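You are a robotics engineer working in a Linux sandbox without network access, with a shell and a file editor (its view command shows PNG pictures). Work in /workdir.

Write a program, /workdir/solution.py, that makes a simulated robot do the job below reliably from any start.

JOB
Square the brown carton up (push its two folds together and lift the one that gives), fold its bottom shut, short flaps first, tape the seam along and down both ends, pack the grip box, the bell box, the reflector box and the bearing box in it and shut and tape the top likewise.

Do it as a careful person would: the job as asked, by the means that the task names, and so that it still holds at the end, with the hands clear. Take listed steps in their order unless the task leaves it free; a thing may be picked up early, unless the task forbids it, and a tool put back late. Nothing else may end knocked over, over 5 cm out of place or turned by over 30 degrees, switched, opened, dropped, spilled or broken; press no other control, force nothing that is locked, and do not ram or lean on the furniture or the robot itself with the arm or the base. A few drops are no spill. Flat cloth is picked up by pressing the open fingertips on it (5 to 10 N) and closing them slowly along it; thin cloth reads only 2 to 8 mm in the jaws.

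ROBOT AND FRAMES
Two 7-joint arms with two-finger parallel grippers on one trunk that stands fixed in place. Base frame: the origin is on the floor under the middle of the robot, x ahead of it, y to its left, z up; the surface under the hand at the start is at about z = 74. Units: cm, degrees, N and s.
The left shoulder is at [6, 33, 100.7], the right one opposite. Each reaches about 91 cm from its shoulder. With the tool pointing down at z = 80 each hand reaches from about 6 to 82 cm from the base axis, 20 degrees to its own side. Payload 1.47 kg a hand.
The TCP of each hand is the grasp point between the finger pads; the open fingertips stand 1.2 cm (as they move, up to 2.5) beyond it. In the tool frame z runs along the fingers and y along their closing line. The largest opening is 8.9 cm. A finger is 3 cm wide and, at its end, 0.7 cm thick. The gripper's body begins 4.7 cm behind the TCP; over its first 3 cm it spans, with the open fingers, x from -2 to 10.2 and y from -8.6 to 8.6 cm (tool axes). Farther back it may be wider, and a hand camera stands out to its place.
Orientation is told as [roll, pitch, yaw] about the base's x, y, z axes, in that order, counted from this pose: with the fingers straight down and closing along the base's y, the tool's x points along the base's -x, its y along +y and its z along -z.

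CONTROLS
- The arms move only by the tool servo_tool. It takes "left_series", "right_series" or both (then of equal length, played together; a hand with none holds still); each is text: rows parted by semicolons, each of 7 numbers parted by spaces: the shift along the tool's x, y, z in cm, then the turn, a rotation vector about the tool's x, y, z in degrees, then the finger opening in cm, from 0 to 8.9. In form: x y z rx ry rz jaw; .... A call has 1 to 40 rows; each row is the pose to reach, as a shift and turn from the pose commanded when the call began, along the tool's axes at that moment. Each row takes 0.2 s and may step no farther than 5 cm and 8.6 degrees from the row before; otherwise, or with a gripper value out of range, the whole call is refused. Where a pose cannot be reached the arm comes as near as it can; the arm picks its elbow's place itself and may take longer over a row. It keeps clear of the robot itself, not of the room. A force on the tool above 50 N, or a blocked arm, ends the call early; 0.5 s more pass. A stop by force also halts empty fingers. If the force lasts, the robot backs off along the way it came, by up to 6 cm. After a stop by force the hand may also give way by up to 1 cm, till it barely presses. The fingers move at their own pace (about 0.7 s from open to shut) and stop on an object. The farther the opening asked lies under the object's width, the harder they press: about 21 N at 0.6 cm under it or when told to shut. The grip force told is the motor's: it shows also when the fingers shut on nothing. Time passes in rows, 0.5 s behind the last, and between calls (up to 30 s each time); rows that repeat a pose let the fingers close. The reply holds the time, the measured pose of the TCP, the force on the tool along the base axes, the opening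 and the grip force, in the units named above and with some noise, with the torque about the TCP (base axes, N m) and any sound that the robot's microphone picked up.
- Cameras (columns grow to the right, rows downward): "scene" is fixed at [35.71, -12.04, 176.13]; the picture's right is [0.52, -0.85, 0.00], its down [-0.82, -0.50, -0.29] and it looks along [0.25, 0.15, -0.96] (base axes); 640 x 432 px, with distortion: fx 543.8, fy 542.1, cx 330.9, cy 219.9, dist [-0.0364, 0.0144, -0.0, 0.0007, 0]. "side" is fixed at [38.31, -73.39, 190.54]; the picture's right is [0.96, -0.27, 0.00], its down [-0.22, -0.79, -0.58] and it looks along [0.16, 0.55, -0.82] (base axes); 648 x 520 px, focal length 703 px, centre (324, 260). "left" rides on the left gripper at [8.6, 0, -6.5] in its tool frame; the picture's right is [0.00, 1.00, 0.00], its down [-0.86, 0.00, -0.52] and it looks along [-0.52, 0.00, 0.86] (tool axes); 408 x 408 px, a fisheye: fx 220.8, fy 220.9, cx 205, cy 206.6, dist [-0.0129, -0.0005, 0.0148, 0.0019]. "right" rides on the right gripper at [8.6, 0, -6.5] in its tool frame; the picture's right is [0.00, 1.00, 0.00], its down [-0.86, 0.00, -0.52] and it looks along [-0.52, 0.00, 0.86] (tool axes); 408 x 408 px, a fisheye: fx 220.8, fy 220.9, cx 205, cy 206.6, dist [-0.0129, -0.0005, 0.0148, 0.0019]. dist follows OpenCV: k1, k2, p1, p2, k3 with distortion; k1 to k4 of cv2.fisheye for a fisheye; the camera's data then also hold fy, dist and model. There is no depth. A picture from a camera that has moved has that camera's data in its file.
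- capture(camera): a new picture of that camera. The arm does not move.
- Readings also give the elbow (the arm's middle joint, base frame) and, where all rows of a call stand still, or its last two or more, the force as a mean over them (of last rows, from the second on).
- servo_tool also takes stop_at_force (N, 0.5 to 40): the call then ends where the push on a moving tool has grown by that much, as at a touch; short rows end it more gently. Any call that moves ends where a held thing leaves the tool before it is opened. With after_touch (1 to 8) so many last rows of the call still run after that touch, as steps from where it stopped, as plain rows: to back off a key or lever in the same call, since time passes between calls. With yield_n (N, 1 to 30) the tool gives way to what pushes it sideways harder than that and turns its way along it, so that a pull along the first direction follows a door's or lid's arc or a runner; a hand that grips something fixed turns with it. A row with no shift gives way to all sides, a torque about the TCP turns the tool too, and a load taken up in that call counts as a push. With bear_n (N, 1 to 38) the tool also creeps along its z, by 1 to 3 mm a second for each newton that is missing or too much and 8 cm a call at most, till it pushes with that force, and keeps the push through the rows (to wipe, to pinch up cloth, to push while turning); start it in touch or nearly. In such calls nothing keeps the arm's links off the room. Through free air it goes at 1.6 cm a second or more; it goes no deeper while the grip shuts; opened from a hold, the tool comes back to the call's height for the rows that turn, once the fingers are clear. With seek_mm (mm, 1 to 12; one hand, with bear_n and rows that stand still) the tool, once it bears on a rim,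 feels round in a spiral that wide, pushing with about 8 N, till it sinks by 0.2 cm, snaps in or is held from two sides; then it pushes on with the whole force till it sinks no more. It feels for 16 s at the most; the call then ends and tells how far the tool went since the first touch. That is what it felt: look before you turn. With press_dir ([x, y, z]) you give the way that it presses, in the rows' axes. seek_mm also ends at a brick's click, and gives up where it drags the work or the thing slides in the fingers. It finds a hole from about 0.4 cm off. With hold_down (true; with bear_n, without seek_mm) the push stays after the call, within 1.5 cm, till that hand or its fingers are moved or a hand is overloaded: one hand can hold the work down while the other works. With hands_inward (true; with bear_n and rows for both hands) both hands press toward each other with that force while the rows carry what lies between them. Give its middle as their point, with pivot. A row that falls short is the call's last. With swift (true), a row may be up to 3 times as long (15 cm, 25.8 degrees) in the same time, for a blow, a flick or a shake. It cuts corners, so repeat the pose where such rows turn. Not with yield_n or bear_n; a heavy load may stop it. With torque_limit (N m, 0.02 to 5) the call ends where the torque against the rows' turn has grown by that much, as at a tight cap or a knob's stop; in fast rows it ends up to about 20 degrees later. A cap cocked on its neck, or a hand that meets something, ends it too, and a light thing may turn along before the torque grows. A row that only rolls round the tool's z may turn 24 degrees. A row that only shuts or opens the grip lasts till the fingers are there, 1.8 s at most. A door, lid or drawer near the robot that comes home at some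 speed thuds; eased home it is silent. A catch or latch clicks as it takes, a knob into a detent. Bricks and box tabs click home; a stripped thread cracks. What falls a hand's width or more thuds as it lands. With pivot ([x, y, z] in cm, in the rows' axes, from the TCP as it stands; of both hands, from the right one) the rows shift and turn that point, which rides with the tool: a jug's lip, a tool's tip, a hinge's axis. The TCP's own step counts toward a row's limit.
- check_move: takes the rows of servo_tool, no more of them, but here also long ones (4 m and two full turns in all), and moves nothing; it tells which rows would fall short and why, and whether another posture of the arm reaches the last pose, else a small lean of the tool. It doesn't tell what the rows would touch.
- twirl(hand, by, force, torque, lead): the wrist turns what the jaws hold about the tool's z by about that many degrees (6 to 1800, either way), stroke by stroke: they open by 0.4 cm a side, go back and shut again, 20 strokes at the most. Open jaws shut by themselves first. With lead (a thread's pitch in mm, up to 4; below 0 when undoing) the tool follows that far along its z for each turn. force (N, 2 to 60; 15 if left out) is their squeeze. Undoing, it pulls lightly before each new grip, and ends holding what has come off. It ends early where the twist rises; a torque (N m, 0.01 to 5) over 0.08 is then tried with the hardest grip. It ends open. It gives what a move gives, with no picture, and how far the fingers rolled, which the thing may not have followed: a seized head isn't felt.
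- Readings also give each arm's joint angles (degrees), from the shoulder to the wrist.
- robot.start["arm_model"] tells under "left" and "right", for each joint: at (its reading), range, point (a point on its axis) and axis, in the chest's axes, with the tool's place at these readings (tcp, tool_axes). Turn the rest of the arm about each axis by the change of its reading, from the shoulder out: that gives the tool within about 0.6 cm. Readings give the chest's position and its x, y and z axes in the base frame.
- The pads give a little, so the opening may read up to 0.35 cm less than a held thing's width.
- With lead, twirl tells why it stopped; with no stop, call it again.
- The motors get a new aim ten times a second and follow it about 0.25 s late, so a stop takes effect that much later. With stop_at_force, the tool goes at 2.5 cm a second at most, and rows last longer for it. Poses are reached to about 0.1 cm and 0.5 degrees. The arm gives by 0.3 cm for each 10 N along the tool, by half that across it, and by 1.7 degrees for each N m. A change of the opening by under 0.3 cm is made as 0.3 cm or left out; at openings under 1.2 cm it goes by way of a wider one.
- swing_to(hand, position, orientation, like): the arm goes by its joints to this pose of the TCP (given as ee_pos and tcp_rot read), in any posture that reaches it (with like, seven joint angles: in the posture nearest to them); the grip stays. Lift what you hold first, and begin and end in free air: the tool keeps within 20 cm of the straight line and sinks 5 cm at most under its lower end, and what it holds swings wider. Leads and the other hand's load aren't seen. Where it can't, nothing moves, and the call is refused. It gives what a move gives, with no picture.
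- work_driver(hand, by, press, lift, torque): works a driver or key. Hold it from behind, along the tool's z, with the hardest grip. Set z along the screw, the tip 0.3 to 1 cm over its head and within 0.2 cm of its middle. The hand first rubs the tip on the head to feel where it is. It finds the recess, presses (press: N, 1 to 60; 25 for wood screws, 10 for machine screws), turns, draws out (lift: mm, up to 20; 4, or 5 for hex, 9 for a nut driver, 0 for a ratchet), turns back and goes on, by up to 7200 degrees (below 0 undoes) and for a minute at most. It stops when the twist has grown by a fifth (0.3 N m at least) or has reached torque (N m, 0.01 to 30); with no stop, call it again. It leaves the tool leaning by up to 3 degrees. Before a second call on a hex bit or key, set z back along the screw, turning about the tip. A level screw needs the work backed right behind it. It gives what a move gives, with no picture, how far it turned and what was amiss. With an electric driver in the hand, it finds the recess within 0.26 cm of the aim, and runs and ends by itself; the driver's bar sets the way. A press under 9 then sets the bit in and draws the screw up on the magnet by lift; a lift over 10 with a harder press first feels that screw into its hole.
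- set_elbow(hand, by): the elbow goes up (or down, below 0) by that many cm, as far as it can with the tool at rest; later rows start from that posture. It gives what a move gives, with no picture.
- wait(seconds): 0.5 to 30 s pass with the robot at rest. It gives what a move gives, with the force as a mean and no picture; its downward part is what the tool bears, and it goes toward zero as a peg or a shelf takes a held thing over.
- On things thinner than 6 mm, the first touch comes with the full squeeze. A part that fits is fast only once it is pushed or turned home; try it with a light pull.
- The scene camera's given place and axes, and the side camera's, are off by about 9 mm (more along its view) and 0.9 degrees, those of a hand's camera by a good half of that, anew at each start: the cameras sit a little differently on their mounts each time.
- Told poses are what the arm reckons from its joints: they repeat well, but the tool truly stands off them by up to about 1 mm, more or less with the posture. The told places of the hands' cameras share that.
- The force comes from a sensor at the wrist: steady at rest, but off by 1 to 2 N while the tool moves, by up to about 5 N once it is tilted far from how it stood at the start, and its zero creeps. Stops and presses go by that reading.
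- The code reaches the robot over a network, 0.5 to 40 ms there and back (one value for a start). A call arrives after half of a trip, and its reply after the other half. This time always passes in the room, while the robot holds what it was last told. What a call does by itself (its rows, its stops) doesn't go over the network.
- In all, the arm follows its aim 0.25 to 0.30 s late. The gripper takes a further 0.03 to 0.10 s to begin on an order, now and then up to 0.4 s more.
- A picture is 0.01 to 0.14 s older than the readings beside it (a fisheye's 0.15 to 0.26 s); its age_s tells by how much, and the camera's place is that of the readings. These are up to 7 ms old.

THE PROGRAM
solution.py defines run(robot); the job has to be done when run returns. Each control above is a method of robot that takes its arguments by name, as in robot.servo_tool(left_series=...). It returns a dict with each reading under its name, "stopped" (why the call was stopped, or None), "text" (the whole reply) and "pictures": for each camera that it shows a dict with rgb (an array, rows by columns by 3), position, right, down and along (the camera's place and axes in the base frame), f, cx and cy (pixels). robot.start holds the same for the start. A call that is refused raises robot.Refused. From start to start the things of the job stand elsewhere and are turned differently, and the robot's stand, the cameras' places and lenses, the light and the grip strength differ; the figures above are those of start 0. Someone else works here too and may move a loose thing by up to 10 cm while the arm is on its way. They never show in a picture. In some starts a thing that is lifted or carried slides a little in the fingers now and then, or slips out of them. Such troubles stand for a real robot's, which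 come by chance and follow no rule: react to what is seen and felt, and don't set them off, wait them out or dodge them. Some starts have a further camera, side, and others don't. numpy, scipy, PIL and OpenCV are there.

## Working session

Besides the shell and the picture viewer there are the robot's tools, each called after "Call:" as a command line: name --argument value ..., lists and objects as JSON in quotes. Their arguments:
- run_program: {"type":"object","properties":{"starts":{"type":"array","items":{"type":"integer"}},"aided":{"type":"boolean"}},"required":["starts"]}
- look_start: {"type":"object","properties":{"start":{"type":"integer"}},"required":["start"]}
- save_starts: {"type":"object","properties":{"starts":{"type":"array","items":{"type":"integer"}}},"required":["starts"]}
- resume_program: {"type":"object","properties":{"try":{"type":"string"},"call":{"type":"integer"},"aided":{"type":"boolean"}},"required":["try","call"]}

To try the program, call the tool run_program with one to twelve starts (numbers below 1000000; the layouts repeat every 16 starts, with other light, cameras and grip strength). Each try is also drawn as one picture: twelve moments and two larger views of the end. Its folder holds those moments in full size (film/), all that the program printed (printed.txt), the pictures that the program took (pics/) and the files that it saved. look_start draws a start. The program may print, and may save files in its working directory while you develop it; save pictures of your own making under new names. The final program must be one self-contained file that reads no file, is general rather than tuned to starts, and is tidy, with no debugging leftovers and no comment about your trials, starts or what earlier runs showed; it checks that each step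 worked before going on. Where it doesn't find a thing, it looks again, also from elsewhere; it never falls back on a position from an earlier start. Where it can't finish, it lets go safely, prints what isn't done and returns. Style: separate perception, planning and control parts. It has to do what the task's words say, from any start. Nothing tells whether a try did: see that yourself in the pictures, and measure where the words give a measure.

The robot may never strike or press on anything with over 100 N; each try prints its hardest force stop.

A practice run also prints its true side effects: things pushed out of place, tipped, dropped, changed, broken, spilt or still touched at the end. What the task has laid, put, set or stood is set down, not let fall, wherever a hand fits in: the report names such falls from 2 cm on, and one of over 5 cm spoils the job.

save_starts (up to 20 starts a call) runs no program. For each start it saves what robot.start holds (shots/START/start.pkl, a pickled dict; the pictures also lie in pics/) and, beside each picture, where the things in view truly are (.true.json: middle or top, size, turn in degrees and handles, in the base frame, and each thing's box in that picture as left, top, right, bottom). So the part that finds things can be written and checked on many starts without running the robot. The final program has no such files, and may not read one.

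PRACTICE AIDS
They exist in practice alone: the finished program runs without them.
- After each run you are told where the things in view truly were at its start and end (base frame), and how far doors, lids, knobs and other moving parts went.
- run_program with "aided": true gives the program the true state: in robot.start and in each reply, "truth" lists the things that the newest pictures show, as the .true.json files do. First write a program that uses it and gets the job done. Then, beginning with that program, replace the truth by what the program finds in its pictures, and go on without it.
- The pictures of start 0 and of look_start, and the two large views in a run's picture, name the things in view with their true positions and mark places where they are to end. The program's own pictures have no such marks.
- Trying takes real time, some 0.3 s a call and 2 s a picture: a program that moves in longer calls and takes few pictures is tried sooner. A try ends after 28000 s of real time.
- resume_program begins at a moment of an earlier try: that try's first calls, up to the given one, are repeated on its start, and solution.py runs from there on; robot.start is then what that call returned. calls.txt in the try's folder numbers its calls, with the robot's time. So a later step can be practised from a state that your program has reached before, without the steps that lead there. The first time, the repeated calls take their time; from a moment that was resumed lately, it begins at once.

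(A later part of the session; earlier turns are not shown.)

```bash
cd /workdir/dev/src; sed -n 251,640p e_plan.py
```

```text
               away=[way[-1].pose(pinch_pose(middle, up, 4.5)) for up in (0, 7)])


def hold_plans(top, along, bearings):
    """The left hand's open fingertips press both long flaps flat; its wrist leans toward one of the bearings."""
    def plan(toward):
        R = leaning(toward, 48, -toward)
        over, near, press = (touching(vec(along, 0, top + up), Z, R, 6.0) for up in (11, 5.5, -1.7))
        return one('left', over=[over], near=[near], press=[press],
                   away=[shifted(near, toward * 3 - 2 * Y), shifted(over, toward * 3 - 10 * Y)])

    return [plan(heading(angle)) for angle in bearings]


def first_hold_plans(top):
    return hold_plans(top, 4.5, (-25, 0, -45, 20))


def second_hold_plans(top):
    return hold_plans(top, -3.0, (-65, -45, -85))


# The right hand takes the gun by the front of its handle and at a slant, which gives the pads most leverage.
GRASP = Pose(vec(4.6, 0, 3.1), axes_from(-Z, X) @ rot(Y, 25), 0.0)
GUN_POINTS = np.array([(x + r * cos(a), y + r * sin(a), z) for x, y, r in ((*HUB[:2], ROLL_RADIUS), (*ROLLER[:2], 1.2))
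                       for a in range(0, 360, 45) for z in (0, GUN_HEIGHT)])
FIRST_PITCH, LAST_PITCHES = 72, (28, 34, 40)
HELD_GUN = (GUN_POINTS - GRASP.p) @ GRASP.R


def holding(axes, point, place):
    """The hand's pose when the gun has these axes and this point of it is at that place."""
    return Pose(place + axes @ (GRASP.p - point), axes @ GRASP.R, 0.0)


def slipped(pose, slip):
    """The hand's pose that makes up for the gun's slip: its shift and its pitch, in its own axes."""
    wanted = pose.R @ GRASP.R.T
    axes = wanted @ rot(Y, -slip[3])
    return Pose(pose.p - wanted @ GRASP.p + axes @ (GRASP.p - slip[:3]), axes @ GRASP.R, pose.jaw)


def rolling_axes(pitch):
    """The gun's axes as it is drawn along x, its handle leading and pitch degrees up."""
    return axes_from(Y, -X * cos(pitch) - Z * sin(pitch))


def gun_plans():
    """Takes the gun and tips it up about the rim of its roller; held flat, it would twist out of the pads."""
    def plan(swivel, share):
        turn = turn_between(np.eye(3), rot(Z, 180 + swivel) @ rolling_axes(35))
        foot, tipping = level(ROLLER), []
        for k in np.linspace(0, share, 17):
            axes = turned(np.eye(3), k * turn)
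            rise = ROLLER_RADIUS * math.hypot(*axes[2, :2]) - 0.2 * (k > 0)
            tipping.append(holding(axes, foot, foot + Z * (TABLE + rise)))
        grasp = tipping[0]._replace(jaw=5.0)
        return one('right', over=[shifted(grasp, -16 * grasp.R[:, 2])], near=[shifted(grasp, -5 * grasp.R[:, 2])],
                   down=[grasp], tip=tipping, away=[shifted(tipping[-1], 9 * Z - 3 * X)])

    return [plan(swivel, share) for swivel, share in ((0, 0.75), (-15, 0.72), (15, 0.75), (-30, 0.68), (-45, 0.66),
                                                      (-30, 0.6))]


Station = namedtuple('Station', 'centre normal pitch push')


def tape_track(top, last_pitch):
    """The roller's stations in four stretches: up the far end, along the seam, off its edge and down the near end.

    It pushes less on the ends, where more would prise the gun out of the jaws.
    """
    def station(along, height, angle, pitch, push):
        normal = vec(sin(angle), 0, cos(angle))
        return Station(vec(along, 0, top - 0.5 + height) + 1.8 * normal, normal, pitch, push)

    end = LONG / 2 - 0.25
    first = [station(-end, height, -90, FIRST_PITCH, 5.2) for height in np.linspace(-5, 0, 7)]
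    first += [station(-end, 0, angle, FIRST_PITCH, 5.8) for angle in (-65, -40, -20)]
    first += [station(along, 0, 0, FIRST_PITCH, 7.5) for along in (-end, -8, -6, -4)]
    seam = [station(along, 0, 0, np.interp(along, (-4, 8), (FIRST_PITCH, last_pitch)), 6.5) for along in range(-2, 9, 2)]
    edge = [station(along, 0, 0, last_pitch, 6.0) for along in (9, 11.8)] + [station(end + 0.9, -0.1, 90, last_pitch, 0)]
    last = [station(end - 0.1, height, 90, last_pitch, 5.2) for height in np.linspace(-0.3, -5.1, 7)]
    return first, seam, edge, last


def roller_pose(centre, pitch):
    return holding(rolling_axes(pitch), ROLLER, centre)


def roller_give(pitch):
    """How far the arm lets the roller give for each newton; most of it is the wrist's turning."""
    across = np.cross(Y, rolling_axes(pitch) @ (ROLLER - GRASP.p))
    return 0.03 * np.eye(3) + 5e-4 * np.outer(across, across)


def tape_plans(top):
    def plan(last_pitch):
        track = sum(tape_track(top, last_pitch), [])
        start, end = track[0].centre - 1.5 * X, track[-1].centre + 1.5 * X
        beside = vec(0, 17, top + 6)
        return one('right', beside=[roller_pose(beside, pitch) for pitch in (last_pitch, FIRST_PITCH)],
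                   near=[roller_pose(place, FIRST_PITCH) for place in (vec(start[0], 0, top + 8), start)],
                   roll=[roller_pose(station.centre, station.pitch) for station in track],
                   away=[roller_pose(end, last_pitch), roller_pose(vec(end[0], 0, top + 4), last_pitch),
                         roller_pose(beside, 50)])

    return [plan(pitch) for pitch in LAST_PITCHES]


# The hand fits in only near the carton's middle, so a box that belongs at an end is set down there and pushed on.
# The tall bell box stays in the middle, out of the short flaps' way.
Slot = namedtuple('Slot', 'set_at across home')
SLOTS = {'grip box': Slot((-1.3, -1.6, -1.9), 0.3, -7.3), 'bell box': Slot((0.2, 0.7, -0.3, 1.2, -0.8), -3.6, None),
         'reflector box': Slot((1.8, 1.5, 2.1), 3.0, 7.2), 'bearing box': Slot((0, 0.5, -0.5, 1.0, -1.0), 3.0, None)}
FLARE = 54


def box_pose(box, tilt, floor, jaw):
    """The hand on a box, in the box's frame: the jaws close along y and the fingers tilt toward x."""
    R = leaning(-X, tilt, X)
    return Pose(Z * (floor + box.size[2] - 0.8) - (finger_length(box.size[1]) - 0.9) * R[:, 2], R, jaw)


def pick_plan(box, tilt, spot, toward, lean):
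    """Takes a box from its spot (in the base frame); the wrist leans toward the shoulder, and more so higher up."""
    down = tipped(spot.pose(box_pose(box, tilt, TRAY_FLOOR, box.size[1] + 1.7)), toward, lean)
    near, over = shifted(down, 3.5 * Z), tipped(shifted(down, 19 * Z), toward, 12)
    return one('left', over=[over], near=[near], down=[down], lift=[pose._replace(jaw=0.0) for pose in (near, over)])


def put_plan(box, tilt, roll, place):
    """Sets a box down at a place in the carton; the wrist rolls toward the robot, and leans more higher up."""
    def pose(up, jaw=0.0):
        return tipped(place.pose(box_pose(box, tilt, CARTON_FLOOR + up, jaw)), X, roll)

    loose = box.size[1] + 0.9
    above = tipped(pose(18.5), X - Y, 14)
    return one('left', above=[above], inside=[pose(6.5)], set=[pose(box.size[1] / 2 * sin(abs(roll)))],
               rise=[pose(3.2, loose)], away=[pose(6.5, loose), above._replace(jaw=loose)])


def room_inside(poses):
    """How near a hand comes to the walls of the open carton and to its flaps, the long ones flared."""
    points = swept(poses)
    above = points[:, 2] - wall_middle(True) - LONG_HINGE
    beside = SHORT / 2 - np.abs(points[:, 1])
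    beside = np.maximum(np.maximum(beside, beside * cos(FLARE) + above * sin(FLARE)), above - FLAP * cos(FLARE))
    return min(beside.min(), np.maximum(LONG / 2 - np.abs(points[:, 0]), above - FLAP).min())


def push_plans(thing, home):
    """Closed fingers push a box, given as its block, along the carton's floor to its home.

    The wrist leans toward the robot, more or less, and rolls as far aside as gives the hand most room.
    """
    def plan(lean, roll):
        def pose(x, up):
            R = rot(Y, max(0, lean * (1 - x / 4))) @ leaning(-Y, roll, Y)
            return Pose(vec(x, across, CARTON_FLOOR + 0.55 * height + up) - finger_length(0) * R[:, 2], R, 0.0)

        over = tipped(pose(0, 18), X - Y, 10)
        return one('left', over=[over], near=[pose(0, 7), pose(behind, 3)], down=[pose(behind, 0)],
                   push=[pose(end, 0)], away=[pose(end - 2 * way, 0.5), pose(0, 5), over])

    way, (start, across, _), height = np.sign(home), thing.centre, 2 * thing.half[2]
    half = np.abs(thing.axes[0]) @ thing.half
    behind, end = start - way * (half + 1.9), home - way * half - (1.25 if way > 0 else -0.6)
    return [max((plan(lean, roll) for roll in range(0, 31, 2)),
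                key=lambda plan: room_inside(plan['down']['left'] + plan['push']['left'])) for lean in (6, 9, 13)]


def free_places(box, packed):
    """Places to set a box down in the carton beside the packed blocks, each after its cost."""
    def cost(place):
        points = np.vstack([place.point(body), place.point(fingers), place._replace(x=slot.home or place.x).point(body)])
        gap = min([(SHORT - length) / 2 - abs(place.y)] + [gap_beside(thing, points) for thing in packed])
        return 4 * math.exp(-gap / 0.3) + min(abs(place.y - slot.across), 3) + abs(place.x - slot.set_at[0]) / 2

    slot, (length, width, _) = SLOTS[box.name], box.size
    body, fingers = rectangle(length, width), rectangle(3, width + 3.2)
    places = [min((Spot(x, y, 90) for y in np.arange(-28, 29) * 0.15), key=cost) for x in slot.set_at]
    return [(cost(place), place) for place in places]


def put_choices(box, tilt, places):
    """The ways to put a box in with the hand at this tilt, each after its cost."""
    def tightness(plan):
        jaw = plan['rise']['left'][0].jaw
        room = room_inside([plan[name]['left'][0]._replace(jaw=jaw) for name in ('set', 'rise', 'inside')])
        return 4 * math.exp(-room / 0.5)

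    for roll in (-5, 0, 8):
        plans = [put_plan(box, tilt, roll, place) for _, place in places]
        costs = [cost + tightness(plan) for (cost, _), plan in zip(places, plans)]
        if min(costs) < 9:
            yield min(costs) + tilt / 60 + abs(roll) / 10, plans[np.argmin(costs)]


def inside_view():
    """The left hand's camera looks straight down into the carton."""
    return view_pose(vec(1, -1, CARTON_FLOOR + 29), vec(0, 0, CARTON_FLOOR), Y)


# ======================================================================================
# Planning: where to work, and which way
# ======================================================================================

HERE = Spot(0, 0, 0)
SHUT_SIZE, FLARED_SIZE = vec(LONG + 0.7, SHORT + 0.7, 20), vec(LONG + 0.7, SHORT + 0.7 + 2 * FLAP * sin(FLARE), 14)


def swept(poses, held=None):
    """Points on a hand at these poses, and on what it carries (given in its tool frame)."""
    return np.vstack([pose.p + part @ pose.R.T for pose in poses for part in (hand_points(pose.jaw), held)
                      if part is not None])


def key_poses(plan, hand, leave_out=()):
    return [pose for name, stage in plan.items() if name not in leave_out
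            for poses in [stage.get(hand, [])] for pose in poses[:0:-4] + poses[:1]]


def berth(points, size, spots):
    """The cost of the points' nearness to a carton of this size, for each of its spots."""
    spots, points = np.atleast_2d(spots), points[points[:, 2] < TABLE + size[2] + 1]
    local = (points[:, :2] @ [1, 1j] - spots[:, :2] @ [[1], [1j]]) * np.exp(-1j * np.radians(spots[:, 2:]))
    apart = np.maximum(np.abs(local.real) - size[0] / 2, np.abs(local.imag) - size[1] / 2).min(1, initial=5)
    return 10 * np.exp(-np.maximum(apart, -3) / 0.7)


class Planner:
    """Weighs plans by the arms' reach and by how near they come to other things."""

    def __init__(self, models, bench):
        self.models, self.bench = models, bench

    def crowding(self, points, spots, ignore=()):
        return 20 * np.exp(-self.bench.clearance(points, spots, ignore) / 0.7)

    def overhang(self, points, spots):
        reach = (np.exp(1j * np.radians(spots[:, 2:])) * (points[:, :2] @ [1, 1j])).real.min(1)
        return np.exp(np.minimum(self.bench.edge - spots[:, 0] - reach, 9))

    def cost(self, plan, spots, held=None, ignore=()):
        """The plan's cost at each of the spots; high over the work, a hand may fall a little short."""
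        spots = np.atleast_2d(np.asarray(spots, float))
        turns = Rotation.from_euler('z', spots[:, 2:], degrees=True).as_matrix()
        total = np.zeros(len(spots))

        def spare(hand, poses):
            places, pointing = (np.einsum('nij,mj->nmi', turns, part)
                                for part in ([pose.p for pose in poses], [pose.R[:, 2] for pose in poses]))
            return self.models[hand].spare(places + level(spots)[:, None], pointing).min(1)

        for hand in paths_of(plan):
            poses, working = key_poses(plan, hand), key_poses(plan, hand, ('over', 'away'))
            reach = np.minimum(spare(hand, working), spare(hand, poses) + 3)
            total += 6 * np.exp(-np.maximum(reach, -12) / 1.2) + self.crowding(swept(poses, held), spots, ignore)
        return total

    def least(self, plans, spots, **more):
        """The cost of the best of the plans at each spot; the earlier ones are preferred."""
        return np.min([self.cost(plan, spots, **more) + 0.1 * i for i, plan in enumerate(plans)], 0)

    def cheapest(self, costs, plans_of):
        """The number of the cheapest option, counting the joints' strain over its plans in the base frame."""
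        best, least = None, 100
        for i in np.argsort(costs)[:30]:
            if costs[i] < least:
                strain = sum(self.models[hand].posture(path)[1] for hand, path in paths_of(*plans_of(i)).items())
                if strain < 40 and costs[i] + strain < least:
                    best, least = i, costs[i] + strain
        print('  costs', np.round(costs, 1) if len(costs) < 14 else '', 'chose', best, round(least, 1))  #DEV
        if best is None:
            raise Failed('it is out of reach')
        return best

    def rank(self, plans, spot, then=(), **more):
        """The number of the best of the plans at a spot, with those that the hands follow after it."""
        costs = [self.cost(plan, spot, **more)[0] + 0.1 * i for i, plan in enumerate(plans)]
        return self.cheapest(costs, lambda i: (plan_at(spot, plans[i]), *then))

    def choose(self, plans, spot, **more):
        """The best of the plans, in the base frame."""
        return plan_at(spot, plans[self.rank(plans, spot, **more)])

    def _search(self, cost, low, high):
        """The spot of least cost within these bounds, by ever finer grids."""
        best, half = np.add(low, high) / 2, np.subtract(high, low) / 2
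        for count in (13, 7, 5):
            grid = np.stack(np.meshgrid(*[np.linspace(-1, 1, count)] * 3), -1).reshape(-1, 3)
            spots = np.clip(best + grid * half, low, high)
            best, half = spots[cost(spots).argmin()], half * 2 / (count - 1)
        return Spot(*best)

    def opening_spot(self, flat):
        """Where the flat carton is best squared, stood up and has its short flaps folded."""
        fold = FOLD - OPENING_SHIFT
        outline = rectangle(2 * FOLD, 2 * (LONG_HINGE + FLAP))
        opening, overbend = opening_plan(), overbend_plan(fold, 30)
        steps_there = [*stand_up_plans(), short_flap_plans(wall_middle(False))[:1]]

        def cost(spots):
            tube = spots + [(fold - LONG / 2) * heading(yaw) for yaw in spots[:, 2]]
            parts = [self.cost(opening, spots), self.cost(overbend, spots), 
                     *[self.least(plans, tube) for plans in steps_there], self.overhang(rectangle(LONG + 2, SHORT + 2), tube),
                     self.crowding(outline, spots),
                     np.max([self.crowding(outline, flat + k * (spots - flat)) for k in (0.25, 0.5, 0.75)], 0) / 4,
                     np.array([flat.apart(Spot(*spot)) for spot in spots]) / 10]
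            self.parts = parts  #DEV
            return sum(parts)

        best = self._search(cost, (self.bench.edge + 7, flat.y - 12, 70), (self.bench.edge + 25, flat.y + 12, 130))
        stay, move = cost(np.array([flat, best]))
        print('opening spot', np.round([flat, best], 1).tolist(), np.round(self.parts, 1).T.tolist())  #DEV
        return flat if stay < move + 1.5 else best

    def work_spot(self, near, spots_of):
        """Where the carton is best taped, turned over and packed, with the other things at their spots."""
        middles = wall_middle(False), wall_middle(True)
        steps_there = [*flip_plans(STANDING), *flip_plans(ON_END), flare_plans(middles[1]), short_flap_plans(middles[1]),
                       long_flap_plans(middles[0], 0), long_flap_plans(middles[1], -FLARE),
                       first_hold_plans(top_of(middles[0])), second_hold_plans(top_of(middles[0]))]
        tapes = [tape_plans(top_of(middle)) for middle in middles]
        pushes = [push_plans(*box_blocks(slot.set_at[0], slot.across, 90, *box.size, floor=0), slot.home)
                  for box in BOXES for slot in [SLOTS[box.name]] if slot.home]

        def cost(spots):
            parts = [self.least(plans, spots) for plans in steps_there]
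            parts += [self.least(plans, spots, held=HELD_GUN, ignore=['tape gun']) for plans in tapes]
            parts += [np.min([costs for costs, _ in self._takings(spots_of['tape gun'], spots)], 0)]
            parts += [np.min([costs for costs, *_ in self._packings(box, spots_of[box.name], (), spots)], 0)
                      for box in BOXES]
            parts += [self.least(plans, spots, ignore=self.bench.layers) for plans in pushes]
            parts += [self.overhang(rectangle(LONG + 3, SHORT + 3), spots),
                      self.crowding(rectangle(LONG + 4, SHORT + 1), spots)]
            self.parts = parts  #DEV
            return sum(parts)

        best = self._search(cost, (self.bench.edge + 9, near.y - 14, 175), (self.bench.edge + 27, near.y + 16, 223))
        cost(np.array([best])); print('work spot', np.round(best, 1), np.round(self.parts, 1).T.tolist())  #DEV
        return best

    def _takings(self, spot, cartons):
        """The ways to take the gun from its spot, each after its costs for these spots of the carton."""
        for i, plan in enumerate(plan_at(spot, plan) for plan in gun_plans()):
            yield (self.cost(plan, HERE, HELD_GUN, ['tape gun']) + 0.1 * i
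                   + berth(swept(key_poses(plan, 'right'), HELD_GUN), SHUT_SIZE, cartons)), plan

    def taking(self, spot, carton, then):
        """The best plan to take the gun from its spot, with the plan that the hand follows after it."""
        costs, plans = zip(*self._takings(spot, carton.spot))
        return plans[self.cheapest(np.ravel(costs), lambda i: (plans[i], then))]

    def _picks(self, box, tilt, spot, cartons):
        """The ways to pick a box up at this tilt, each after its costs for these spots of the carton."""
        toward = level(self.models['left'].shoulder - spot.centre)
        for turn in range(0, 360, 90 if box.size[0] == box.size[1] else 180):
            plans = [pick_plan(box, tilt, spot._replace(yaw=spot.yaw + turn), toward, lean) for lean in (0, 6, 12)]
            costs = [self.cost(plan, HERE, ignore=['tray', box.name])[0] + 0.7 * i for i, plan in enumerate(plans)]
            plan = plans[np.argmin(costs)]
            yield min(costs) + berth(swept(key_poses(plan, 'left')), FLARED_SIZE, cartons), plan

    def _packings(self, box, spot, packed, cartons):
        """The pairs of plans to pick a box up and put it in, each after its costs for these spots of the carton."""
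        places = free_places(box, packed)
        for tilt in range(0, 29, 4):
            puts = [(room + self.cost(plan, cartons, ignore=self.bench.layers), plan)
                    for room, plan in put_choices(box, tilt, places)]
            for picking, pick in self._picks(box, tilt, spot, cartons) if puts else ():
                yield from ((picking + putting, pick, put) for putting, put in puts)

    def packing(self, box, spot, packed, carton):
        """The best plans to pick a box up (in the base frame) and to put it in (in the carton's)."""
        options = list(self._packings(box, spot, packed, carton.spot))
        if not options:
            raise Failed('there is no room for it')
        best = self.cheapest([costs[0] for costs, *_ in options],
                             lambda i: (options[i][1], plan_at(carton.spot, options[i][2])))
        return options[best][1:]

    def way(self, start, goal):
        """Spots by which the standing carton is slid and turned from start to goal, clear of other things."""
        shares = np.linspace(0, 1, 16)
        ways = [np.array([Spot(*start.toward(goal, k ** late)[:2], start.toward(goal, k).yaw) for k in shares])
                + np.sin(np.pi * shares)[:, None] * [0, aside, 0] for late in (1, 3, 0.4) for aside in (0, -3, 3)]
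        outline = rectangle(LONG + 1, SHORT + 1)
        costs = [(self.crowding(outline, way) + self.overhang(outline, way)).sum() + 0.2 * i for i, way in enumerate(ways)]
        return [Spot(*spot) for spot in ways[np.argmin(costs)]]
```

```bash
cd /workdir/dev/src; cat f_rig.py g_eyes.py h_gun.py
```

```text
# ======================================================================================
# Control: moving the arms
# ======================================================================================

GIVE = 0.08


def is_harmless(why):
    """Whether a move may go on after it has ended early for this reason."""
    short = re.search(r'short by ([\d.]+) cm and ([\d.]+) degrees', why)
    return 'left the tool' in why or bool(short and float(short[1]) < 1.2 and float(short[2]) < 7)


class Arms:
    """Moves the two hands through poses given in the base frame and keeps their latest readings."""

    def __init__(self, robot):
        self.robot, self.state = robot, robot.start
        self.models = {hand: ArmModel(hand, robot.start) for hand in HANDS}
        self.aim = {hand: self.pose(hand) for hand in HANDS}
        self.zero = {hand: self.force(hand) for hand in HANDS}
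        self.sounds = []

    def pose(self, hand):
        R = Rotation.from_euler('xyz', self.state[hand + '_tcp_rot'], degrees=True).as_matrix() @ TOOL_DOWN
        return Pose(vec(*self.state[hand + '_ee_pos']), R, min(8.8, max(0.0, self.width(hand))))

    def width(self, hand):
        return self.state[hand + '_gripper_width']

    def force(self, hand):
        return vec(*self.state[hand + '_wrist_force'])

    def tare(self, *hands):
        self.zero.update({hand: self.force(hand) for hand in hands})

    def load(self, hand):
        """The force on a hand since it was last tared."""
        return self.force(hand) - self.zero[hand]

    def _take(self, reply):
        self.state = reply
        for line in reply['text'].splitlines():
            if line.startswith('heard:'):
                self.sounds += [word.strip() for word in line[len('heard:'):].split(',')]

    def _call(self, rows, touch):
        """One servo_tool call; a hand without rows is told to keep its aim, and so its push."""
        count = max(map(len, rows.values()))
        series = {}
        for hand, start in self.aim.items():
            numbers = [(*(start.R.T @ (row.p - start.p)), *turn_between(start.R, row.R), row.jaw)
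                       for row in rows.get(hand, [start] * count)]
            series[hand + '_series'] = '; '.join(' '.join(f'{v:.4f}' for v in row) for row in numbers)
        self._take(self.robot.servo_tool(**series, **({'stop_at_force': touch} if touch else {})))
        short = [line for line in self.state['text'].splitlines() if 'out of reach' in line]
        why = self.state['stopped'] or (short[0] if short else None)
        self.aim.update({hand: path[-1] for hand, path in rows.items()})
        if why:
            print('    stop:', why[:200], *([[self.state[h + '_joint angles'] for h in HANDS], self.state['text'][:900]] if short or 'limit' in why else []))  #DEV
            self.aim = {hand: self.pose(hand)._replace(jaw=aim.jaw) for hand, aim in self.aim.items()}
        return why

    def move(self, stride=3.0, twist=7.0, rest=0, touch=None, **poses):
        """Moves each named hand in straight lines through its poses, then rests for some rows.

        With touch, it stops where the push has grown by so many newtons and returns True.
        """
        poses = {hand: [path] if isinstance(path, Pose) else list(path) for hand, path in poses.items()}
        poses = {hand: [self.models[hand].within_reach(pose, -0.6) for pose in path] for hand, path in poses.items()}
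        rows = {hand: path + path[-1:] * rest for hand, path in between(self.aim, poses, stride, twist).items()}
        while any(rows.values()):
            part = {hand: path[:40] for hand, path in rows.items()}
            why = self._call(part, touch)
            if why and 'as much as was asked' in why:
                return True
            if why and not is_harmless(why):
                raise Failed(why)
            done = max(1, int(re.search(r'row (\d+)', why)[1])) if why else 40
            rows = {hand: path[done:] for hand, path in rows.items()}
            if why:
                rows = between(self.aim, {hand: path or part[hand][-1:] for hand, path in rows.items()}, stride, twist)
        return False

    def feel_in(self, stage, touch=6.0):
        """Goes through a stage in which nothing ought to be met."""
        if self.move(stride=1.0, rest=1, touch=touch, **stage):
            raise Failed('a hand met something on its way in')

    def press(self, force, ways, limit, give=GIVE):
        """Moves each hand along its way until it pushes with that force; gives the shift of each."""
        gone = dict.fromkeys(ways, 0.0)
        for _ in range(12):
            lack = {hand: force + self.load(hand) @ way for hand, way in ways.items()}
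            print('    press', force, np.round(list(lack.values()), 1), np.round(list(gone.values()), 2))  #DEV
            if max(map(abs, lack.values())) < 0.8 + 0.08 * force:
                return {hand: gone[hand] * way for hand, way in ways.items()}
            step = {hand: np.clip(lack[hand] * give, -0.6, 0.6) for hand in ways}
            gone = {hand: gone[hand] + step[hand] for hand in ways}
            if max(map(abs, gone.values())) > limit:
                break
            self.move(0.3, rest=3, **{hand: shifted(self.aim[hand], step[hand] * way) for hand, way in ways.items()})
        raise Failed('the hands do not feel what they should press on')

    def grip(self, **jaws):
        self.move(rest=4, **{hand: self.aim[hand]._replace(jaw=jaw) for hand, jaw in jaws.items()})

    def wait(self, seconds):
        """Lets time pass; both hands keep their push."""
        self.move(rest=round(seconds / 0.2), **self.aim)

    def park(self, hands=HANDS):
        goals = {hand: parked(hand, self.aim[hand]) for hand in hands}
        if any(span(self.aim[hand], goal, 2, 8) > 1 for hand, goal in goals.items()):
            self.move(4.5, 8, **goals)

    def turn_for(self, hand, path):
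        """Turns a parked hand to the path's first orientation, in a posture that lasts through the path."""
        first = parked(hand, path[0])
        joints, _ = self.models[hand].posture(path, self.state[hand + '_joint angles'])
        if self.models[hand].debug[-1] > 2: print('    POSTURE', hand, self.models[hand].debug)  #DEV
        angles = Rotation.from_matrix(first.R @ TOOL_DOWN.T).as_euler('xyz', degrees=True)
        try:
            self._take(self.robot.swing_to(hand=hand, position=first.p.round(3).tolist(),
                                           orientation=angles.round(3).tolist(), like=joints.round(1).tolist()))
        except self.robot.Refused as refusal:
            print('    SWING REFUSED', refusal)  #DEV
            self.move(4.5, 8, **{hand: first})
        else:
            reached = self.pose(hand) if self.state['stopped'] else first
            self.aim[hand] = reached._replace(jaw=self.aim[hand].jaw)

    def enter(self, paths, busy=()):
        """Brings the hands to the start of their paths by way of the parking places; busy hands stay."""
        self.park([hand for hand in HANDS if hand not in busy])
        for hand, path in paths.items():
            self.turn_for(hand, path)
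        self.move(4.5, 8, rest=2, **{hand: path[0] for hand, path in paths.items()})

    def withdraw(self, hands=HANDS):
        """Draws empty hands back along their fingers and up, wherever they were left."""
        low = [hand for hand in hands if self.aim[hand].p[2] < TABLE + 27]
        for shift in (lambda aim: -2.5 * aim.R[:, 2], lambda aim: Z * max(0, TABLE + 28 - aim.p[2])):
            for hand in low:
                with contextlib.suppress(Failed):
                    self.move(1.5, touch=15, **{hand: shifted(self.aim[hand], shift(self.aim[hand]))})
        for hand in hands:
            with contextlib.suppress(Failed):
                self.park([hand])


# ======================================================================================
# Control: looking
# ======================================================================================

class Eyes:
    """Takes pictures with the hands' cameras, from one place after another till a thing is found."""

    def __init__(self, arms):
        self.arms = arms
        self.mounts = {hand: np.zeros(6) for hand in HANDS}

    def picture(self, hand):
        data = self.arms.robot.capture(camera=hand)['pictures'][hand]
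        DEV.shot(hand, data, self)  #DEV
        return Picture(data, self.mounts[hand])

    def look(self, **poses):
        self.arms.enter({hand: [self.arms.models[hand].within_reach(pose)] for hand, pose in poses.items()})
        return [self.picture(hand) for hand in poses]

    def look_round(self, target, hands, first=()):
        """Pictures of a place, each time from elsewhere."""
        for angle, out, up in (*first, (125, 20, 28), (150, 24, 38), (95, 18, 42)):
            yield self.look(**{hand: view_pose(target + out * heading(angle * SIDE[hand]) + up * Z, target, Z)
                               for hand in hands})

    def overviews(self):
        """Pictures of the whole table, each time from elsewhere."""
        for ahead, up, aside in ((52, 46, 0), (45, 52, 10), (50, 50, -10)):
            yield self.look(**{hand: view_pose(vec(ahead, y + aside, TABLE + up), vec(58, y + aside, TABLE), X)
                               for hand, y in (('left', 10), ('right', -36))})

    def calibrate(self, carton, pictures):
        """Finds how the cameras sit on the hands, from pictures of the flat carton with the wrists turned."""
        target = carton.spot.point(TABLE * Z)
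        for hand, model in self.arms.models.items():
            toward = unit(level(target - model.shoulder))
            back = np.clip(np.linalg.norm(level(target - model.shoulder)) - 56, 0, 30)
            poses = [view_pose(target - toward * (back + more) + aside * np.cross(Z, toward) + up * Z, target,
                               rot(Z, turn) @ toward)
                     for turn, more, aside, up in ((-65, 6, 8, 30), (0, 0, 0, 26), (65, 10, -8, 38))]
            self.arms.enter({hand: [model.within_reach(pose) for pose in poses]})
            for pose in poses:
                self.arms.move(4.5, 8, rest=2, **{hand: model.within_reach(pose)})
                pictures = pictures + [self.picture(hand)]
        fit = fit_outline(pictures, carton.shape, CARTON_TINT, carton[:3], [3, 3, 10], list(self.mounts.values()))
        print('  calibrated', fit, self.mounts)  #DEV
        if not fit.is_sure(0.8):
            for mount in self.mounts.values():
                mount[:] = 0
            raise Failed('the pictures of the carton do not agree')
        return carton.at(fit.spot), pictures

    def find_carton(self, guesses):
        """The carton as it is now, starting from the guess that suits best, and the pictures that show it."""
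        target = guesses[0].spot.point(Z * guesses[0].blocks()[0].centre[2])
        for n, pictures in enumerate(self.look_round(target, HANDS)):
            fits = [fit_carton(pictures, guess, 12 + 6 * n, 36 + 27 * n) for guess in guesses]
            fit = best_fit(fits)
            guess = next(guess for guess, other in zip(guesses, fits) if other is fit)
            print('  carton', *[f'{np.round(f.values, 1)} {f.share:.2f} {f.count}' for f in fits], sep='\n     ')  #DEV
            DEV.carton(guess, fit, pictures)  #DEV
            if fit.is_sure(0.7):
                return Carton(*fit.values, *guess[6:]).facing(np.mean([each.yaw for each in guesses])), pictures
        raise Failed('the carton is not found')

    def find(self, name, hand, near, fit_in):
        """The fit of a small thing; fit_in(pictures, reach) looks for it."""
        pictures = []
        for n, more in enumerate(self.look_round(near.point(Z * (TABLE + 2)), [hand], [(170, 6, 30)])):
            pictures = pictures[-1:] + more
            fit = fit_in(pictures, 12 + 10 * n)
            print('  find', name, np.round(fit.values, 1), round(fit.share, 2), fit.count, DEV.true(name))  #DEV
            if fit.is_sure(0.6):
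                return fit
        raise Failed(f'the {name} is not found')

    def look_inside(self, carton, boxes):
        """Those of the boxes that lie in the open carton, as blocks in its frame."""
        pictures, inside = self.look(left=carton.spot.pose(inside_view())), {}
        fit = fit_carton(pictures, carton)
        spot = fit.spot.facing(carton.yaw) if fit.is_sure(0.7) else carton.spot
        for box in boxes:
            fit = fit_box(pictures, box, spot._replace(yaw=spot.yaw + 90), CARTON_FLOOR, 9)
            x, y, _ = (fit.spot.centre - spot.centre) @ rot(Z, spot.yaw)
            print('  inside', box.name, np.round([x, y, wrap(fit.spot.yaw - spot.yaw - 90, 180)], 1), fit.values[3:], round(fit.share, 2), fit.count, DEV.local(box.name))  #DEV
            if fit.is_sure(0.5) and abs(x) < LONG / 2 and abs(y) < SHORT / 2:
                inside[box.name], = box_blocks(x, y, fit.spot.yaw - spot.yaw, *fit.values[3:], floor=CARTON_FLOOR)
        return inside

    def confirm(self, hands, spot, fit_in, period=180, leeway=1.5):
        """Makes sure, from where the hands now are, that a thing has not been moved; gives its spot as seen."""
        fit = fit_in([self.picture(hand) for hand in hands])
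        print('  confirm', np.round(np.subtract(fit.spot.facing(spot.yaw, period), spot), 1), round(fit.share, 2), fit.count)  #DEV
        seen = fit.spot.facing(spot.yaw, period) if fit.is_sure(0.6) else spot
        if spot.apart(seen) > leeway:
            raise Failed('it has been moved')
        return seen


# ======================================================================================
# Control: the tape gun
# ======================================================================================

class TapeGun:
    """Takes the tape gun with the right hand, rolls it along a track and lays it down where it was."""

    STICKS_AT = 4.4

    def __init__(self, arms, eyes, plan):
        self.arms, self.eyes, self.plan = arms, eyes, plan
        self.slip, self.is_lifted = np.zeros(4), False
        self.zeros, self.shift = {}, np.zeros(3)
        self.ends_taped = set()

    @property
    def is_held(self):
        return self.arms.aim['right'].jaw == 0 and -0.6 < self.arms.width('right') - HANDLE_WIDTH < 1.5

    def gauge(self):
        """Measures how the gun has slid and turned between the pads."""
        if not self.is_held:
            raise Failed('the tape gun has slipped out of the hand')
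        picture, hand = self.eyes.picture('right'), self.arms.pose('right')
        axes = hand.R @ GRASP.R.T
        self.slip = hub_fit(picture, hand.p - axes @ GRASP.p, axes) * [1, 0, 1, 1]
        print('  slip', np.round(self.slip, 2), DEV.gun(self.arms))  #DEV

    def move(self, poses, stride=2.0, twist=5.0, **options):
        """Moves the hand so that the gun comes where it would with no slip at these poses."""
        return self.arms.move(stride, twist, right=[slipped(pose, self.slip) for pose in poses], **options)

    def take(self):
        self.arms.move(**self.plan['near'])
        self.arms.feel_in(self.plan['down'])
        self.arms.grip(right=0.0)
        if not self.is_held:
            raise Failed('the handle is not between the fingers')
        self.is_lifted = True
        self.move(self.plan['tip']['right'] + self.plan['away']['right'], rest=2)
        self.gauge()

    def put_back(self):
        if self.is_held and self.is_lifted:
            self.move(self.plan['away']['right'], rest=2)
            with contextlib.suppress(Failed):
                self.gauge()
            if self.is_held:
                self.move(self.plan['tip']['right'][::-1], 1.0, rest=2)
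                print('  laid', self.arms.load('right'))  #DEV
        if self.arms.aim['right'].jaw == 0:
            self.arms.grip(right=5.0)
        self.arms.move(1.5, right=shifted(self.arms.aim['right'], -12 * self.arms.aim['right'].R[:, 2]))

    def weigh(self, poses, pitches):
        """Reads the force in free air at each pitch, since the sensor's zero changes with it."""
        for pose, pitch in zip(poses, pitches):
            self.move([pose], rest=4)
            self.zeros[pitch] = self.arms.force('right')

    def _load(self, pitch):
        pitches = sorted(self.zeros)
        return self.arms.force('right') - [np.interp(pitch, pitches, part)
                                           for part in zip(*map(self.zeros.get, pitches))]

    def glide(self, spot, stations, stride=0.3):
        """Moves through the stations with the push that each asks for, without feeling for it."""
        self.move([spot.pose(roller_pose(centre + self.shift - roller_give(pitch) @ normal * push, pitch))
                   for centre, normal, pitch, push in stations], stride, 3.0, rest=3)

    def roll(self, spot, stations):
        """Rolls through the stations, going on from each only when the roller presses hard enough there.

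        An end of the carton counts as taped when tape is heard to come off the roll there.
        """
        self.shift += 0.3 * level(stations[0].normal)
        for station in stations:
            normal, heard = station.normal, self.arms.sounds.count('rip')
            for _ in range(8):
                self.glide(spot, [station], 0.7)
                load = self._load(station.pitch) @ rot(Z, spot.yaw)
                felt = load @ normal
                print('    roll', np.round(station.centre[::2], 1), round(station.pitch), 'F', np.round(load, 1), 'n %.1f' % felt, 'shift', np.round(self.shift[::2], 2), 'w', self.arms.width('right'), self.arms.sounds.count('rip') - heard, 'L', np.round(self.arms.load('left'), 1), DEV.roller(self, spot))  #DEV
                lack = np.clip(station.push - felt, -3, 3)
                self.shift -= normal * 0.7 * lack * (normal @ roller_give(station.pitch) @ normal)
                if np.abs(self.shift).max() > 2 or np.linalg.norm(load) > 14 or not self.is_held:
                    raise Failed('the roller does not meet the carton where it should')
                if felt > self.STICKS_AT:
                    break
            else:
                raise Failed('the roller does not press on the carton')
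            if abs(normal[0]) == 1 and self.arms.sounds.count('rip') > heard:
                self.ends_taped.add(normal[0])
        self.shift *= Z
```

```bash
cd /workdir/dev/src; cat i_job.py
```

```text
# ======================================================================================
# The job
# ======================================================================================

class Job:
    """The steps of the job. Each is repeated, after a new look at the carton, until its test holds."""

    def __init__(self, robot):
        self.arms = Arms(robot)
        self.eyes = Eyes(self.arms)
        self.bench = self.planner = self.carton = self.work_spot = None
        self.guesses, self.pictures = (), ()
        self.spots, self.handled, self.inside = {}, [], {}
        self.ends_taped = {'bottom': set(), 'top': set()}

    def steps(self):
        """Each step as its name, its test, its action and how often it may be tried."""
        def folded(carton):
            return min(carton.left_flap, carton.right_flap) > 25

        def shutting(end):
            return [(f'fold the short {end} flaps', lambda carton: carton.short_flaps > 0, self.fold_short_flaps, 3),
                    (f'fold the long {end} flaps', folded, self.fold_long_flaps, 4),
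                    (f'tape the {end}', lambda _: self.is_taped(end), lambda: self.tape(end), 4)]

        bottom, top = shutting('bottom'), shutting('top')
        return [('find the things', lambda carton: carton is not None, self.survey, 3),
                ('square the carton up', lambda carton: carton.corner > 82, self.square_up, 8),
                ('stand the carton up', lambda carton: carton.attitude is STANDING, self.stand_up, 3),
                bottom[0], ('turn the carton lengthwise', self.is_at_work_spot, self.drag, 3), *bottom[1:],
                ('turn the carton over', lambda carton: carton.lower_flaps > 0, self.turn_over, 5),
                ('spread the top flaps', lambda carton: carton.is_flared, self.flare, 3),
                *[(f'pack the {box.name}', lambda _, box=box: self.is_packed(box), lambda box=box: self.pack(box), 6)
                  for box in BOXES],
                *top]

    def run(self):
        steps = self.steps()
        for n, (name, *step) in enumerate(steps):
            if DEV.skip(self, n, name): continue  #DEV
            try:
                self.achieve(name, *step)
            except Failed as why:
                print(f'Stopped: {why}. Not done: {", ".join(name for name, *_ in steps[n:])}.')
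                break
        else:
            print('The carton is packed and taped.')
        self.arms.withdraw()

    def achieve(self, name, test, action, tries):
        for _ in range(tries):
            if test(self.observe()):
                return
            try:
                action()
            except Failed as why:
                print(f'Trying to {name}: {why}.')
                DEV.failed(self)  #DEV
                self.arms.withdraw()
        if not test(self.observe()):
            raise Failed(f'could not {name}')

    def observe(self):
        """The carton; it is looked for anew after each action that may have changed it."""
        if self.guesses:
            self.carton, self.pictures = self.eyes.find_carton(self.guesses)
            if self.carton.is_flared and self.handled:
                self.inside = self.eyes.look_inside(self.carton, self.handled)
            self.guesses = ()
        return self.carton

    def approach(self, plan, *outcomes):
        """Brings the hands over the carton for a plan, after which it may be as in one of the outcomes."""
        self.guesses = (self.carton,)
        paths = paths_of(plan)
        self.arms.enter(paths)
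        self.confirm_carton(paths)
        self.arms.tare(*paths)
        self.guesses = (*outcomes, self.carton)

    def confirm_carton(self, hands):
        return self.eyes.confirm(hands, self.carton.spot, lambda pictures: fit_carton(pictures, self.carton))

    def survey(self):
        for pictures in self.eyes.overviews():
            fit = fit_carton(pictures, FLAT_CARTON.at(Spot(60, -15, 90)), 35, 90)
            print('  survey', fit)  #DEV
            if fit.is_sure(0.4):
                break
        else:
            raise Failed('the carton is not found')
        carton, pictures = self.eyes.calibrate(FLAT_CARTON.at(fit.spot.facing(90)), pictures)
        self.bench = Bench(pictures[:2], carton.spot)
        self.planner = Planner(self.arms.models, self.bench)
        self.spots = {'tape gun': Spot(55, -45, 0), **{box.name: Spot(62, 15, 0) for box in BOXES}}
        self.find_gun(pictures[1:2])
        for box in BOXES:
            self.find_box(box, pictures[:1] + pictures[2:5])
        self.bench.note_tray(np.median([self.spots[box.name] for box in BOXES], 0))
        self.carton = carton
        DEV.carton(carton, None, pictures[:2])  #DEV

    def locate(self, name, hand, fit_in, pictures):
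        """Finds a thing in these pictures, if any are given, or else in new ones, and notes its spot."""
        fit = pictures and fit_in(pictures, 30)
        if fit: print('  survey', name, np.round(fit.values, 1), round(fit.share, 2), fit.count, DEV.true(name))  #DEV
        if not (fit and fit.is_sure(0.5)):
            fit = self.eyes.find(name, hand, self.spots[name], fit_in)
        self.spots[name] = fit.spot
        return fit

    def find_gun(self, pictures=()):
        near = self.spots['tape gun']
        spot = self.locate('tape gun', 'right', lambda shots, reach: fit_gun(shots, near, reach, 180), pictures).spot
        self.bench.note_gun(spot)
        return spot

    def find_box(self, box, pictures=()):
        """The box, with its size as it now lies, and its spot."""
        near = self.spots[box.name]
        fit = self.locate(box.name, 'left', lambda shots, reach: fit_box(shots, box, near, reach=reach), pictures)
        box = box._replace(size=fit.values[3:])
        self.bench.note_box(box, fit.spot)
        return box, fit.spot

    def square_up(self):
        if self.carton.corner > 15:
            return self.overbend()
        goal = self.planner.opening_spot(self.carton.spot)
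        return self.open_up() if goal == self.carton.spot else self.slide(goal)

    def slide(self, goal):
        plan = self.planner.choose(slide_plans(self.carton.spot, goal), HERE)
        self.approach(plan, self.carton.at(goal))
        self.arms.feel_in(plan['near'])
        self.arms.move(0.5, rest=3, **plan['press'])
        shifts = self.arms.press(9, dict.fromkeys(HANDS, -Z), 1.5, 0.035)
        self.arms.move(0.8, rest=2, **offset(plan['slide'], shifts))
        print('    slid', self.arms.load('left'), self.arms.load('right'))  #DEV
        self.arms.move(1.5, **plan['away'])

    def open_up(self):
        spot, arms = self.carton.spot, self.arms
        plan = self.planner.choose([opening_plan()], spot)
        half_open = spot.point(X * (FOLD - OPENING_SHIFT - LONG / 2 - SHORT / 2 * cos(30)))
        self.approach(plan, self.carton._replace(x=half_open[0], y=half_open[1], corner=30))
        arms.move(**plan['near'])
        arms.feel_in(plan['down'], 9)
        for force in (32, 41):
            arms.move(0.3, rest=3, **plan['push'])
            shifts = arms.press(force, {hand: -SIDE[hand] * heading(spot.yaw) for hand in HANDS}, 3.0)
            squeeze = 1.0 + np.linalg.norm(shifts['left'] - shifts['right']) / 2
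            arms.move(rest=2, **plan_at(spot, opening_plan(squeeze))['give'])
            print('    gave', arms.load('left'), arms.load('right'))  #DEV
            if np.linalg.norm(arms.load('right')) < 10.5:
                break
            arms.move(**plan['undo'])
        else:
            arms.move(0.5, **plan['down'])
            raise Failed('the fold does not give')
        arms.move(**plan['raise'])
        print('    raised', arms.load('left'), arms.load('right'))  #DEV
        arms.move(**plan['ease'])
        arms.move(**plan['away'])

    def overbend(self):
        carton, arms = self.carton, self.arms
        fold = LONG / 2 + SHORT / 2 * cos(carton.corner)
        plan = self.planner.choose([overbend_plan(fold, carton.corner)], carton.spot)
        square = carton.spot.point(X * (fold - LONG / 2))
        self.approach(plan, carton._replace(x=square[0], y=square[1], corner=90))
        arms.move(**plan['near'])
        arms.feel_in(plan['down'], 9)
        for stage in ('raise', 'leave', 'bend'):
            arms.move(1.5, **plan[stage])
            print('   ', stage, arms.load('left'), arms.load('right'))  #DEV
        arms.wait(15)
        arms.move(**plan['ease'])
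        arms.move(**plan['away'])

    def tumble(self, plans, outcome):
        """Squeezes the carton between both hands and turns it a quarter round."""
        left, right = (self.planner.choose(options, self.carton.spot) for options in plans)
        plan, arms = {name: left[name] | right[name] for name in left}, self.arms
        self.approach(plan, outcome)
        arms.feel_in(plan['near'])
        arms.move(0.4, rest=3, **plan['squeeze'])
        print('    squeeze', arms.load('left'), arms.load('right'))  #DEV
        if np.linalg.norm(arms.load('left') - arms.load('right')) < 4:
            arms.move(**plan['near'])
            raise Failed('the carton is not between the hands')
        arms.move(1.5, **plan['turn'])
        print('    turned', arms.load('left'), arms.load('right'))  #DEV
        arms.move(0.25, rest=1, **plan['lower'])
        arms.move(0.5, **plan['loose'])
        arms.move(**plan['away'])

    def stand_up(self):
        self.tumble(stand_up_plans(), self.carton._replace(attitude=STANDING, corner=90))

    def turn_over(self):
        carton = self.carton
        if carton.attitude is STANDING:
            self.tumble(flip_plans(STANDING), carton._replace(attitude=ON_END))
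        else:
            self.tumble(flip_plans(ON_END), carton.with_flaps(0, 0)._replace(attitude=STANDING, lower_flaps=90))

    def bend_flaps(self, plans, outcome, hold, jam=None):
        """Bends two flaps, holds them there so that they take a set, and lets them come back."""
        plan, arms = self.planner.choose(plans, self.carton.spot), self.arms
        self.approach(plan, outcome)
        arms.feel_in(plan['near'])
        jammed = arms.move(rest=2, touch=jam, **plan['fold'])
        print('    folded', jammed, arms.load('left'), arms.load('right'))  #DEV
        if jammed:
            arms.move(1.0, **plan['near'])
            arms.move(**plan['over'])
            return False
        arms.wait(hold)
        arms.move(**plan['ease'])
        arms.move(**plan['away'])
        return True

    def fold_short_flaps(self):
        self.bend_flaps(short_flap_plans(self.carton.middle), self.carton._replace(short_flaps=88), 20)

    def fold_long_flaps(self):
        carton = self.carton
        plans = long_flap_plans(carton.middle, min(carton.left_flap, carton.right_flap, 0))
        if not self.bend_flaps(plans, carton.with_flaps(88, 50), 15, jam=14):
            print('The long flaps catch on the short ones, which are bent down again.')
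            self.observe()
            self.fold_short_flaps()

    def flare(self):
        self.bend_flaps(flare_plans(self.carton.middle), self.carton.with_flaps(0, -FLARE), 10)

    def is_at_work_spot(self, carton):
        return self.work_spot is not None and carton.spot.apart(self.work_spot) < 2.5

    def drag(self):
        """Takes the standing carton by a long flap and slides it to the spot where it is taped and packed."""
        carton, arms = self.carton, self.arms
        self.work_spot = self.work_spot or self.planner.work_spot(carton.spot, self.spots)
        plan = self.planner.choose([pinch_plan(carton.middle, self.planner.way(carton.spot, self.work_spot))], HERE)
        self.approach(plan, carton.at(self.work_spot))
        arms.feel_in(plan['down'])
        arms.grip(right=0.0)
        print('    pinch', arms.width('right'))  #DEV
        try:
            if arms.width('right') < 0.15:
                raise Failed('the flap is not between the fingers')
            arms.move(1.0, 4, rest=2, **plan['slide'])
        finally:
            arms.grip(right=4.5)
        arms.move(**plan['away'])

    def is_taped(self, end):
        if len(self.ends_taped[end]) == 2: print('  cover', seam_cover(self.pictures, self.carton)); DEV.ends(self)  #DEV
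        return len(self.ends_taped[end]) == 2 and seam_cover(self.pictures, self.carton) > 0.85

    def tape(self, end):
        carton, planner, arms = self.carton, self.planner, self.arms
        spot, top = carton.spot, top_of(carton.middle)
        gun_spot, plans = self.find_gun(), tape_plans(top)
        choice = planner.rank(plans, spot, held=HELD_GUN, ignore=['tape gun'])
        plan, last_pitch = plan_at(spot, plans[choice]), LAST_PITCHES[choice]
        taking = planner.taking(gun_spot, carton, plan)
        second_hold = planner.choose(second_hold_plans(top), spot)
        first_hold = planner.choose(first_hold_plans(top), spot, then=[second_hold])
        self.guesses = (carton,)
        arms.park()
        arms.turn_for('left', paths_of(first_hold, second_hold)['left'])
        arms.enter(paths_of(taking, plan))
        self.eyes.confirm(['right'], gun_spot, lambda pictures: fit_gun(pictures, gun_spot), 360)
        arms.tare('right')
        gun = TapeGun(arms, self.eyes, taking)
        try:
            gun.take()
            arms.move(4.5, 8, rest=2, **first_hold['over'])
            self.confirm_carton(['left'])
            gun.weigh(plan['beside']['right'], (last_pitch, FIRST_PITCH))
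            gun.gauge()
            self.guesses = (carton.with_flaps(90, 90), carton)
            first, seam, edge, last = tape_track(top, last_pitch)
            self.hold_down(first_hold, 15)
            gun.move(plan['near']['right'])
            gun.roll(spot, first)
            self.let_up(first_hold)
            gun.roll(spot, seam)
            self.hold_down(second_hold, 15)
            gun.glide(spot, edge)
            gun.roll(spot, last)
            gun.move(plan['away']['right'][:2], 1.0)
            self.let_up(second_hold)
            gun.move(plan['away']['right'][2:])
        except Failed:
            arms.withdraw(['left'])
            if gun.is_held and gun.zeros:
                arms.move(1.0, right=shifted(arms.aim['right'], 9 * Z))
            raise
        finally:
            self.ends_taped[end] |= gun.ends_taped
            gun.put_back()

    def hold_down(self, plan, force):
        arms = self.arms
        arms.move(4.5, 8, rest=2, **plan['over'])
        arms.tare('left')
        arms.move(**plan['near'])
        arms.move(0.5, rest=3, **plan['press'])
        arms.press(force, {'left': -Z}, 2.5)

    def let_up(self, plan):
        self.arms.move(1.0, **plan['near'])
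        self.arms.move(**plan['away'])
        self.arms.park(['left'])

    def is_packed(self, box):
        home = SLOTS[box.name].home
        return box.name in self.inside and (not home or self.inside[box.name].centre[0] / home > 0.9)

    def pack(self, box):
        return self.push(box) if box.name in self.inside else self.bring(box)

    def bring(self, usual):
        """Picks a box up and sets it down in the carton; if that fails, it is set down where it was."""
        arms, (box, spot) = self.arms, self.find_box(usual)
        pick, put = self.planner.packing(box, spot, self.inside.values(), self.carton)
        arms.enter(paths_of(pick, plan_at(self.carton.spot, put)))
        seen = self.eyes.confirm(['left'], spot, lambda pictures: fit_box(pictures, box, spot),
                                 90 if box.size[0] == box.size[1] else 180)
        pick = {name: offset(stage, {'left': seen.centre - spot.centre}) for name, stage in pick.items()}
        self.guesses = (self.carton,)
        arms.move(**pick['near'])
        arms.feel_in(pick['down'])
        try:
            arms.grip(left=0.0)
            self.check_grip(box)
            self.handled += [usual] * all(other is not usual for other in self.handled)
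            arms.move(2.0, **pick['lift'])
            self.check_grip(box)
            arms.move(rest=2, **plan_at(self.carton.spot, put)['above'])
            self.check_grip(box)
            put = plan_at(self.confirm_carton(['left']), put)
            self.lower(box, put)
        except Failed:
            if arms.width('left') > 1 and arms.pose('left').p[2] > TABLE + 12:
                arms.move(left=pick['lift']['left'][::-1])
                arms.move(1.0, touch=4, left=shifted(pick['lift']['left'][0], -3.5 * Z))
            arms.grip(left=pick['down']['left'][0].jaw)
            raise
        arms.grip(left=put['rise']['left'][0].jaw)
        self.bench.forget(box.name)
        arms.move(1.0, **put['rise'])
        arms.move(2.0, **put['away'])

    def check_grip(self, box):
        print('    width', self.arms.width('left'))  #DEV
        if abs(self.arms.width('left') - box.size[1]) > 0.6:
            raise Failed('it is not between the fingers')

    def lower(self, box, put):
        """Lowers the held box till it is felt to stand on the carton's floor."""
        arms = self.arms
        try:
            arms.move(2.0, **put['inside'])
            arms.move(1.0, touch=4, **offset(put['set'], {'left': -0.8 * Z}))
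            print('    set', arms.pose('left').p - put['set']['left'][0].p)  #DEV
            self.check_grip(box)
            if arms.pose('left').p[2] > put['set']['left'][0].p[2] + 1.9:
                raise Failed('it met something on its way down')
        except Failed:
            arms.move(2.0, **put['above'])
            raise

    def push(self, box):
        arms, plans = self.arms, push_plans(self.inside[box.name], SLOTS[box.name].home)
        plan = self.planner.choose(plans, self.carton.spot, ignore=self.bench.layers)
        self.approach(plan)
        arms.move(2.0, **plan['near'])
        arms.feel_in(plan['down'])
        arms.move(0.6, touch=6, **plan['push'])
        arms.move(1.5, **plan['away'])


def run(robot):
    DEV.begin(robot)  #DEV
    Job(robot).run()
```

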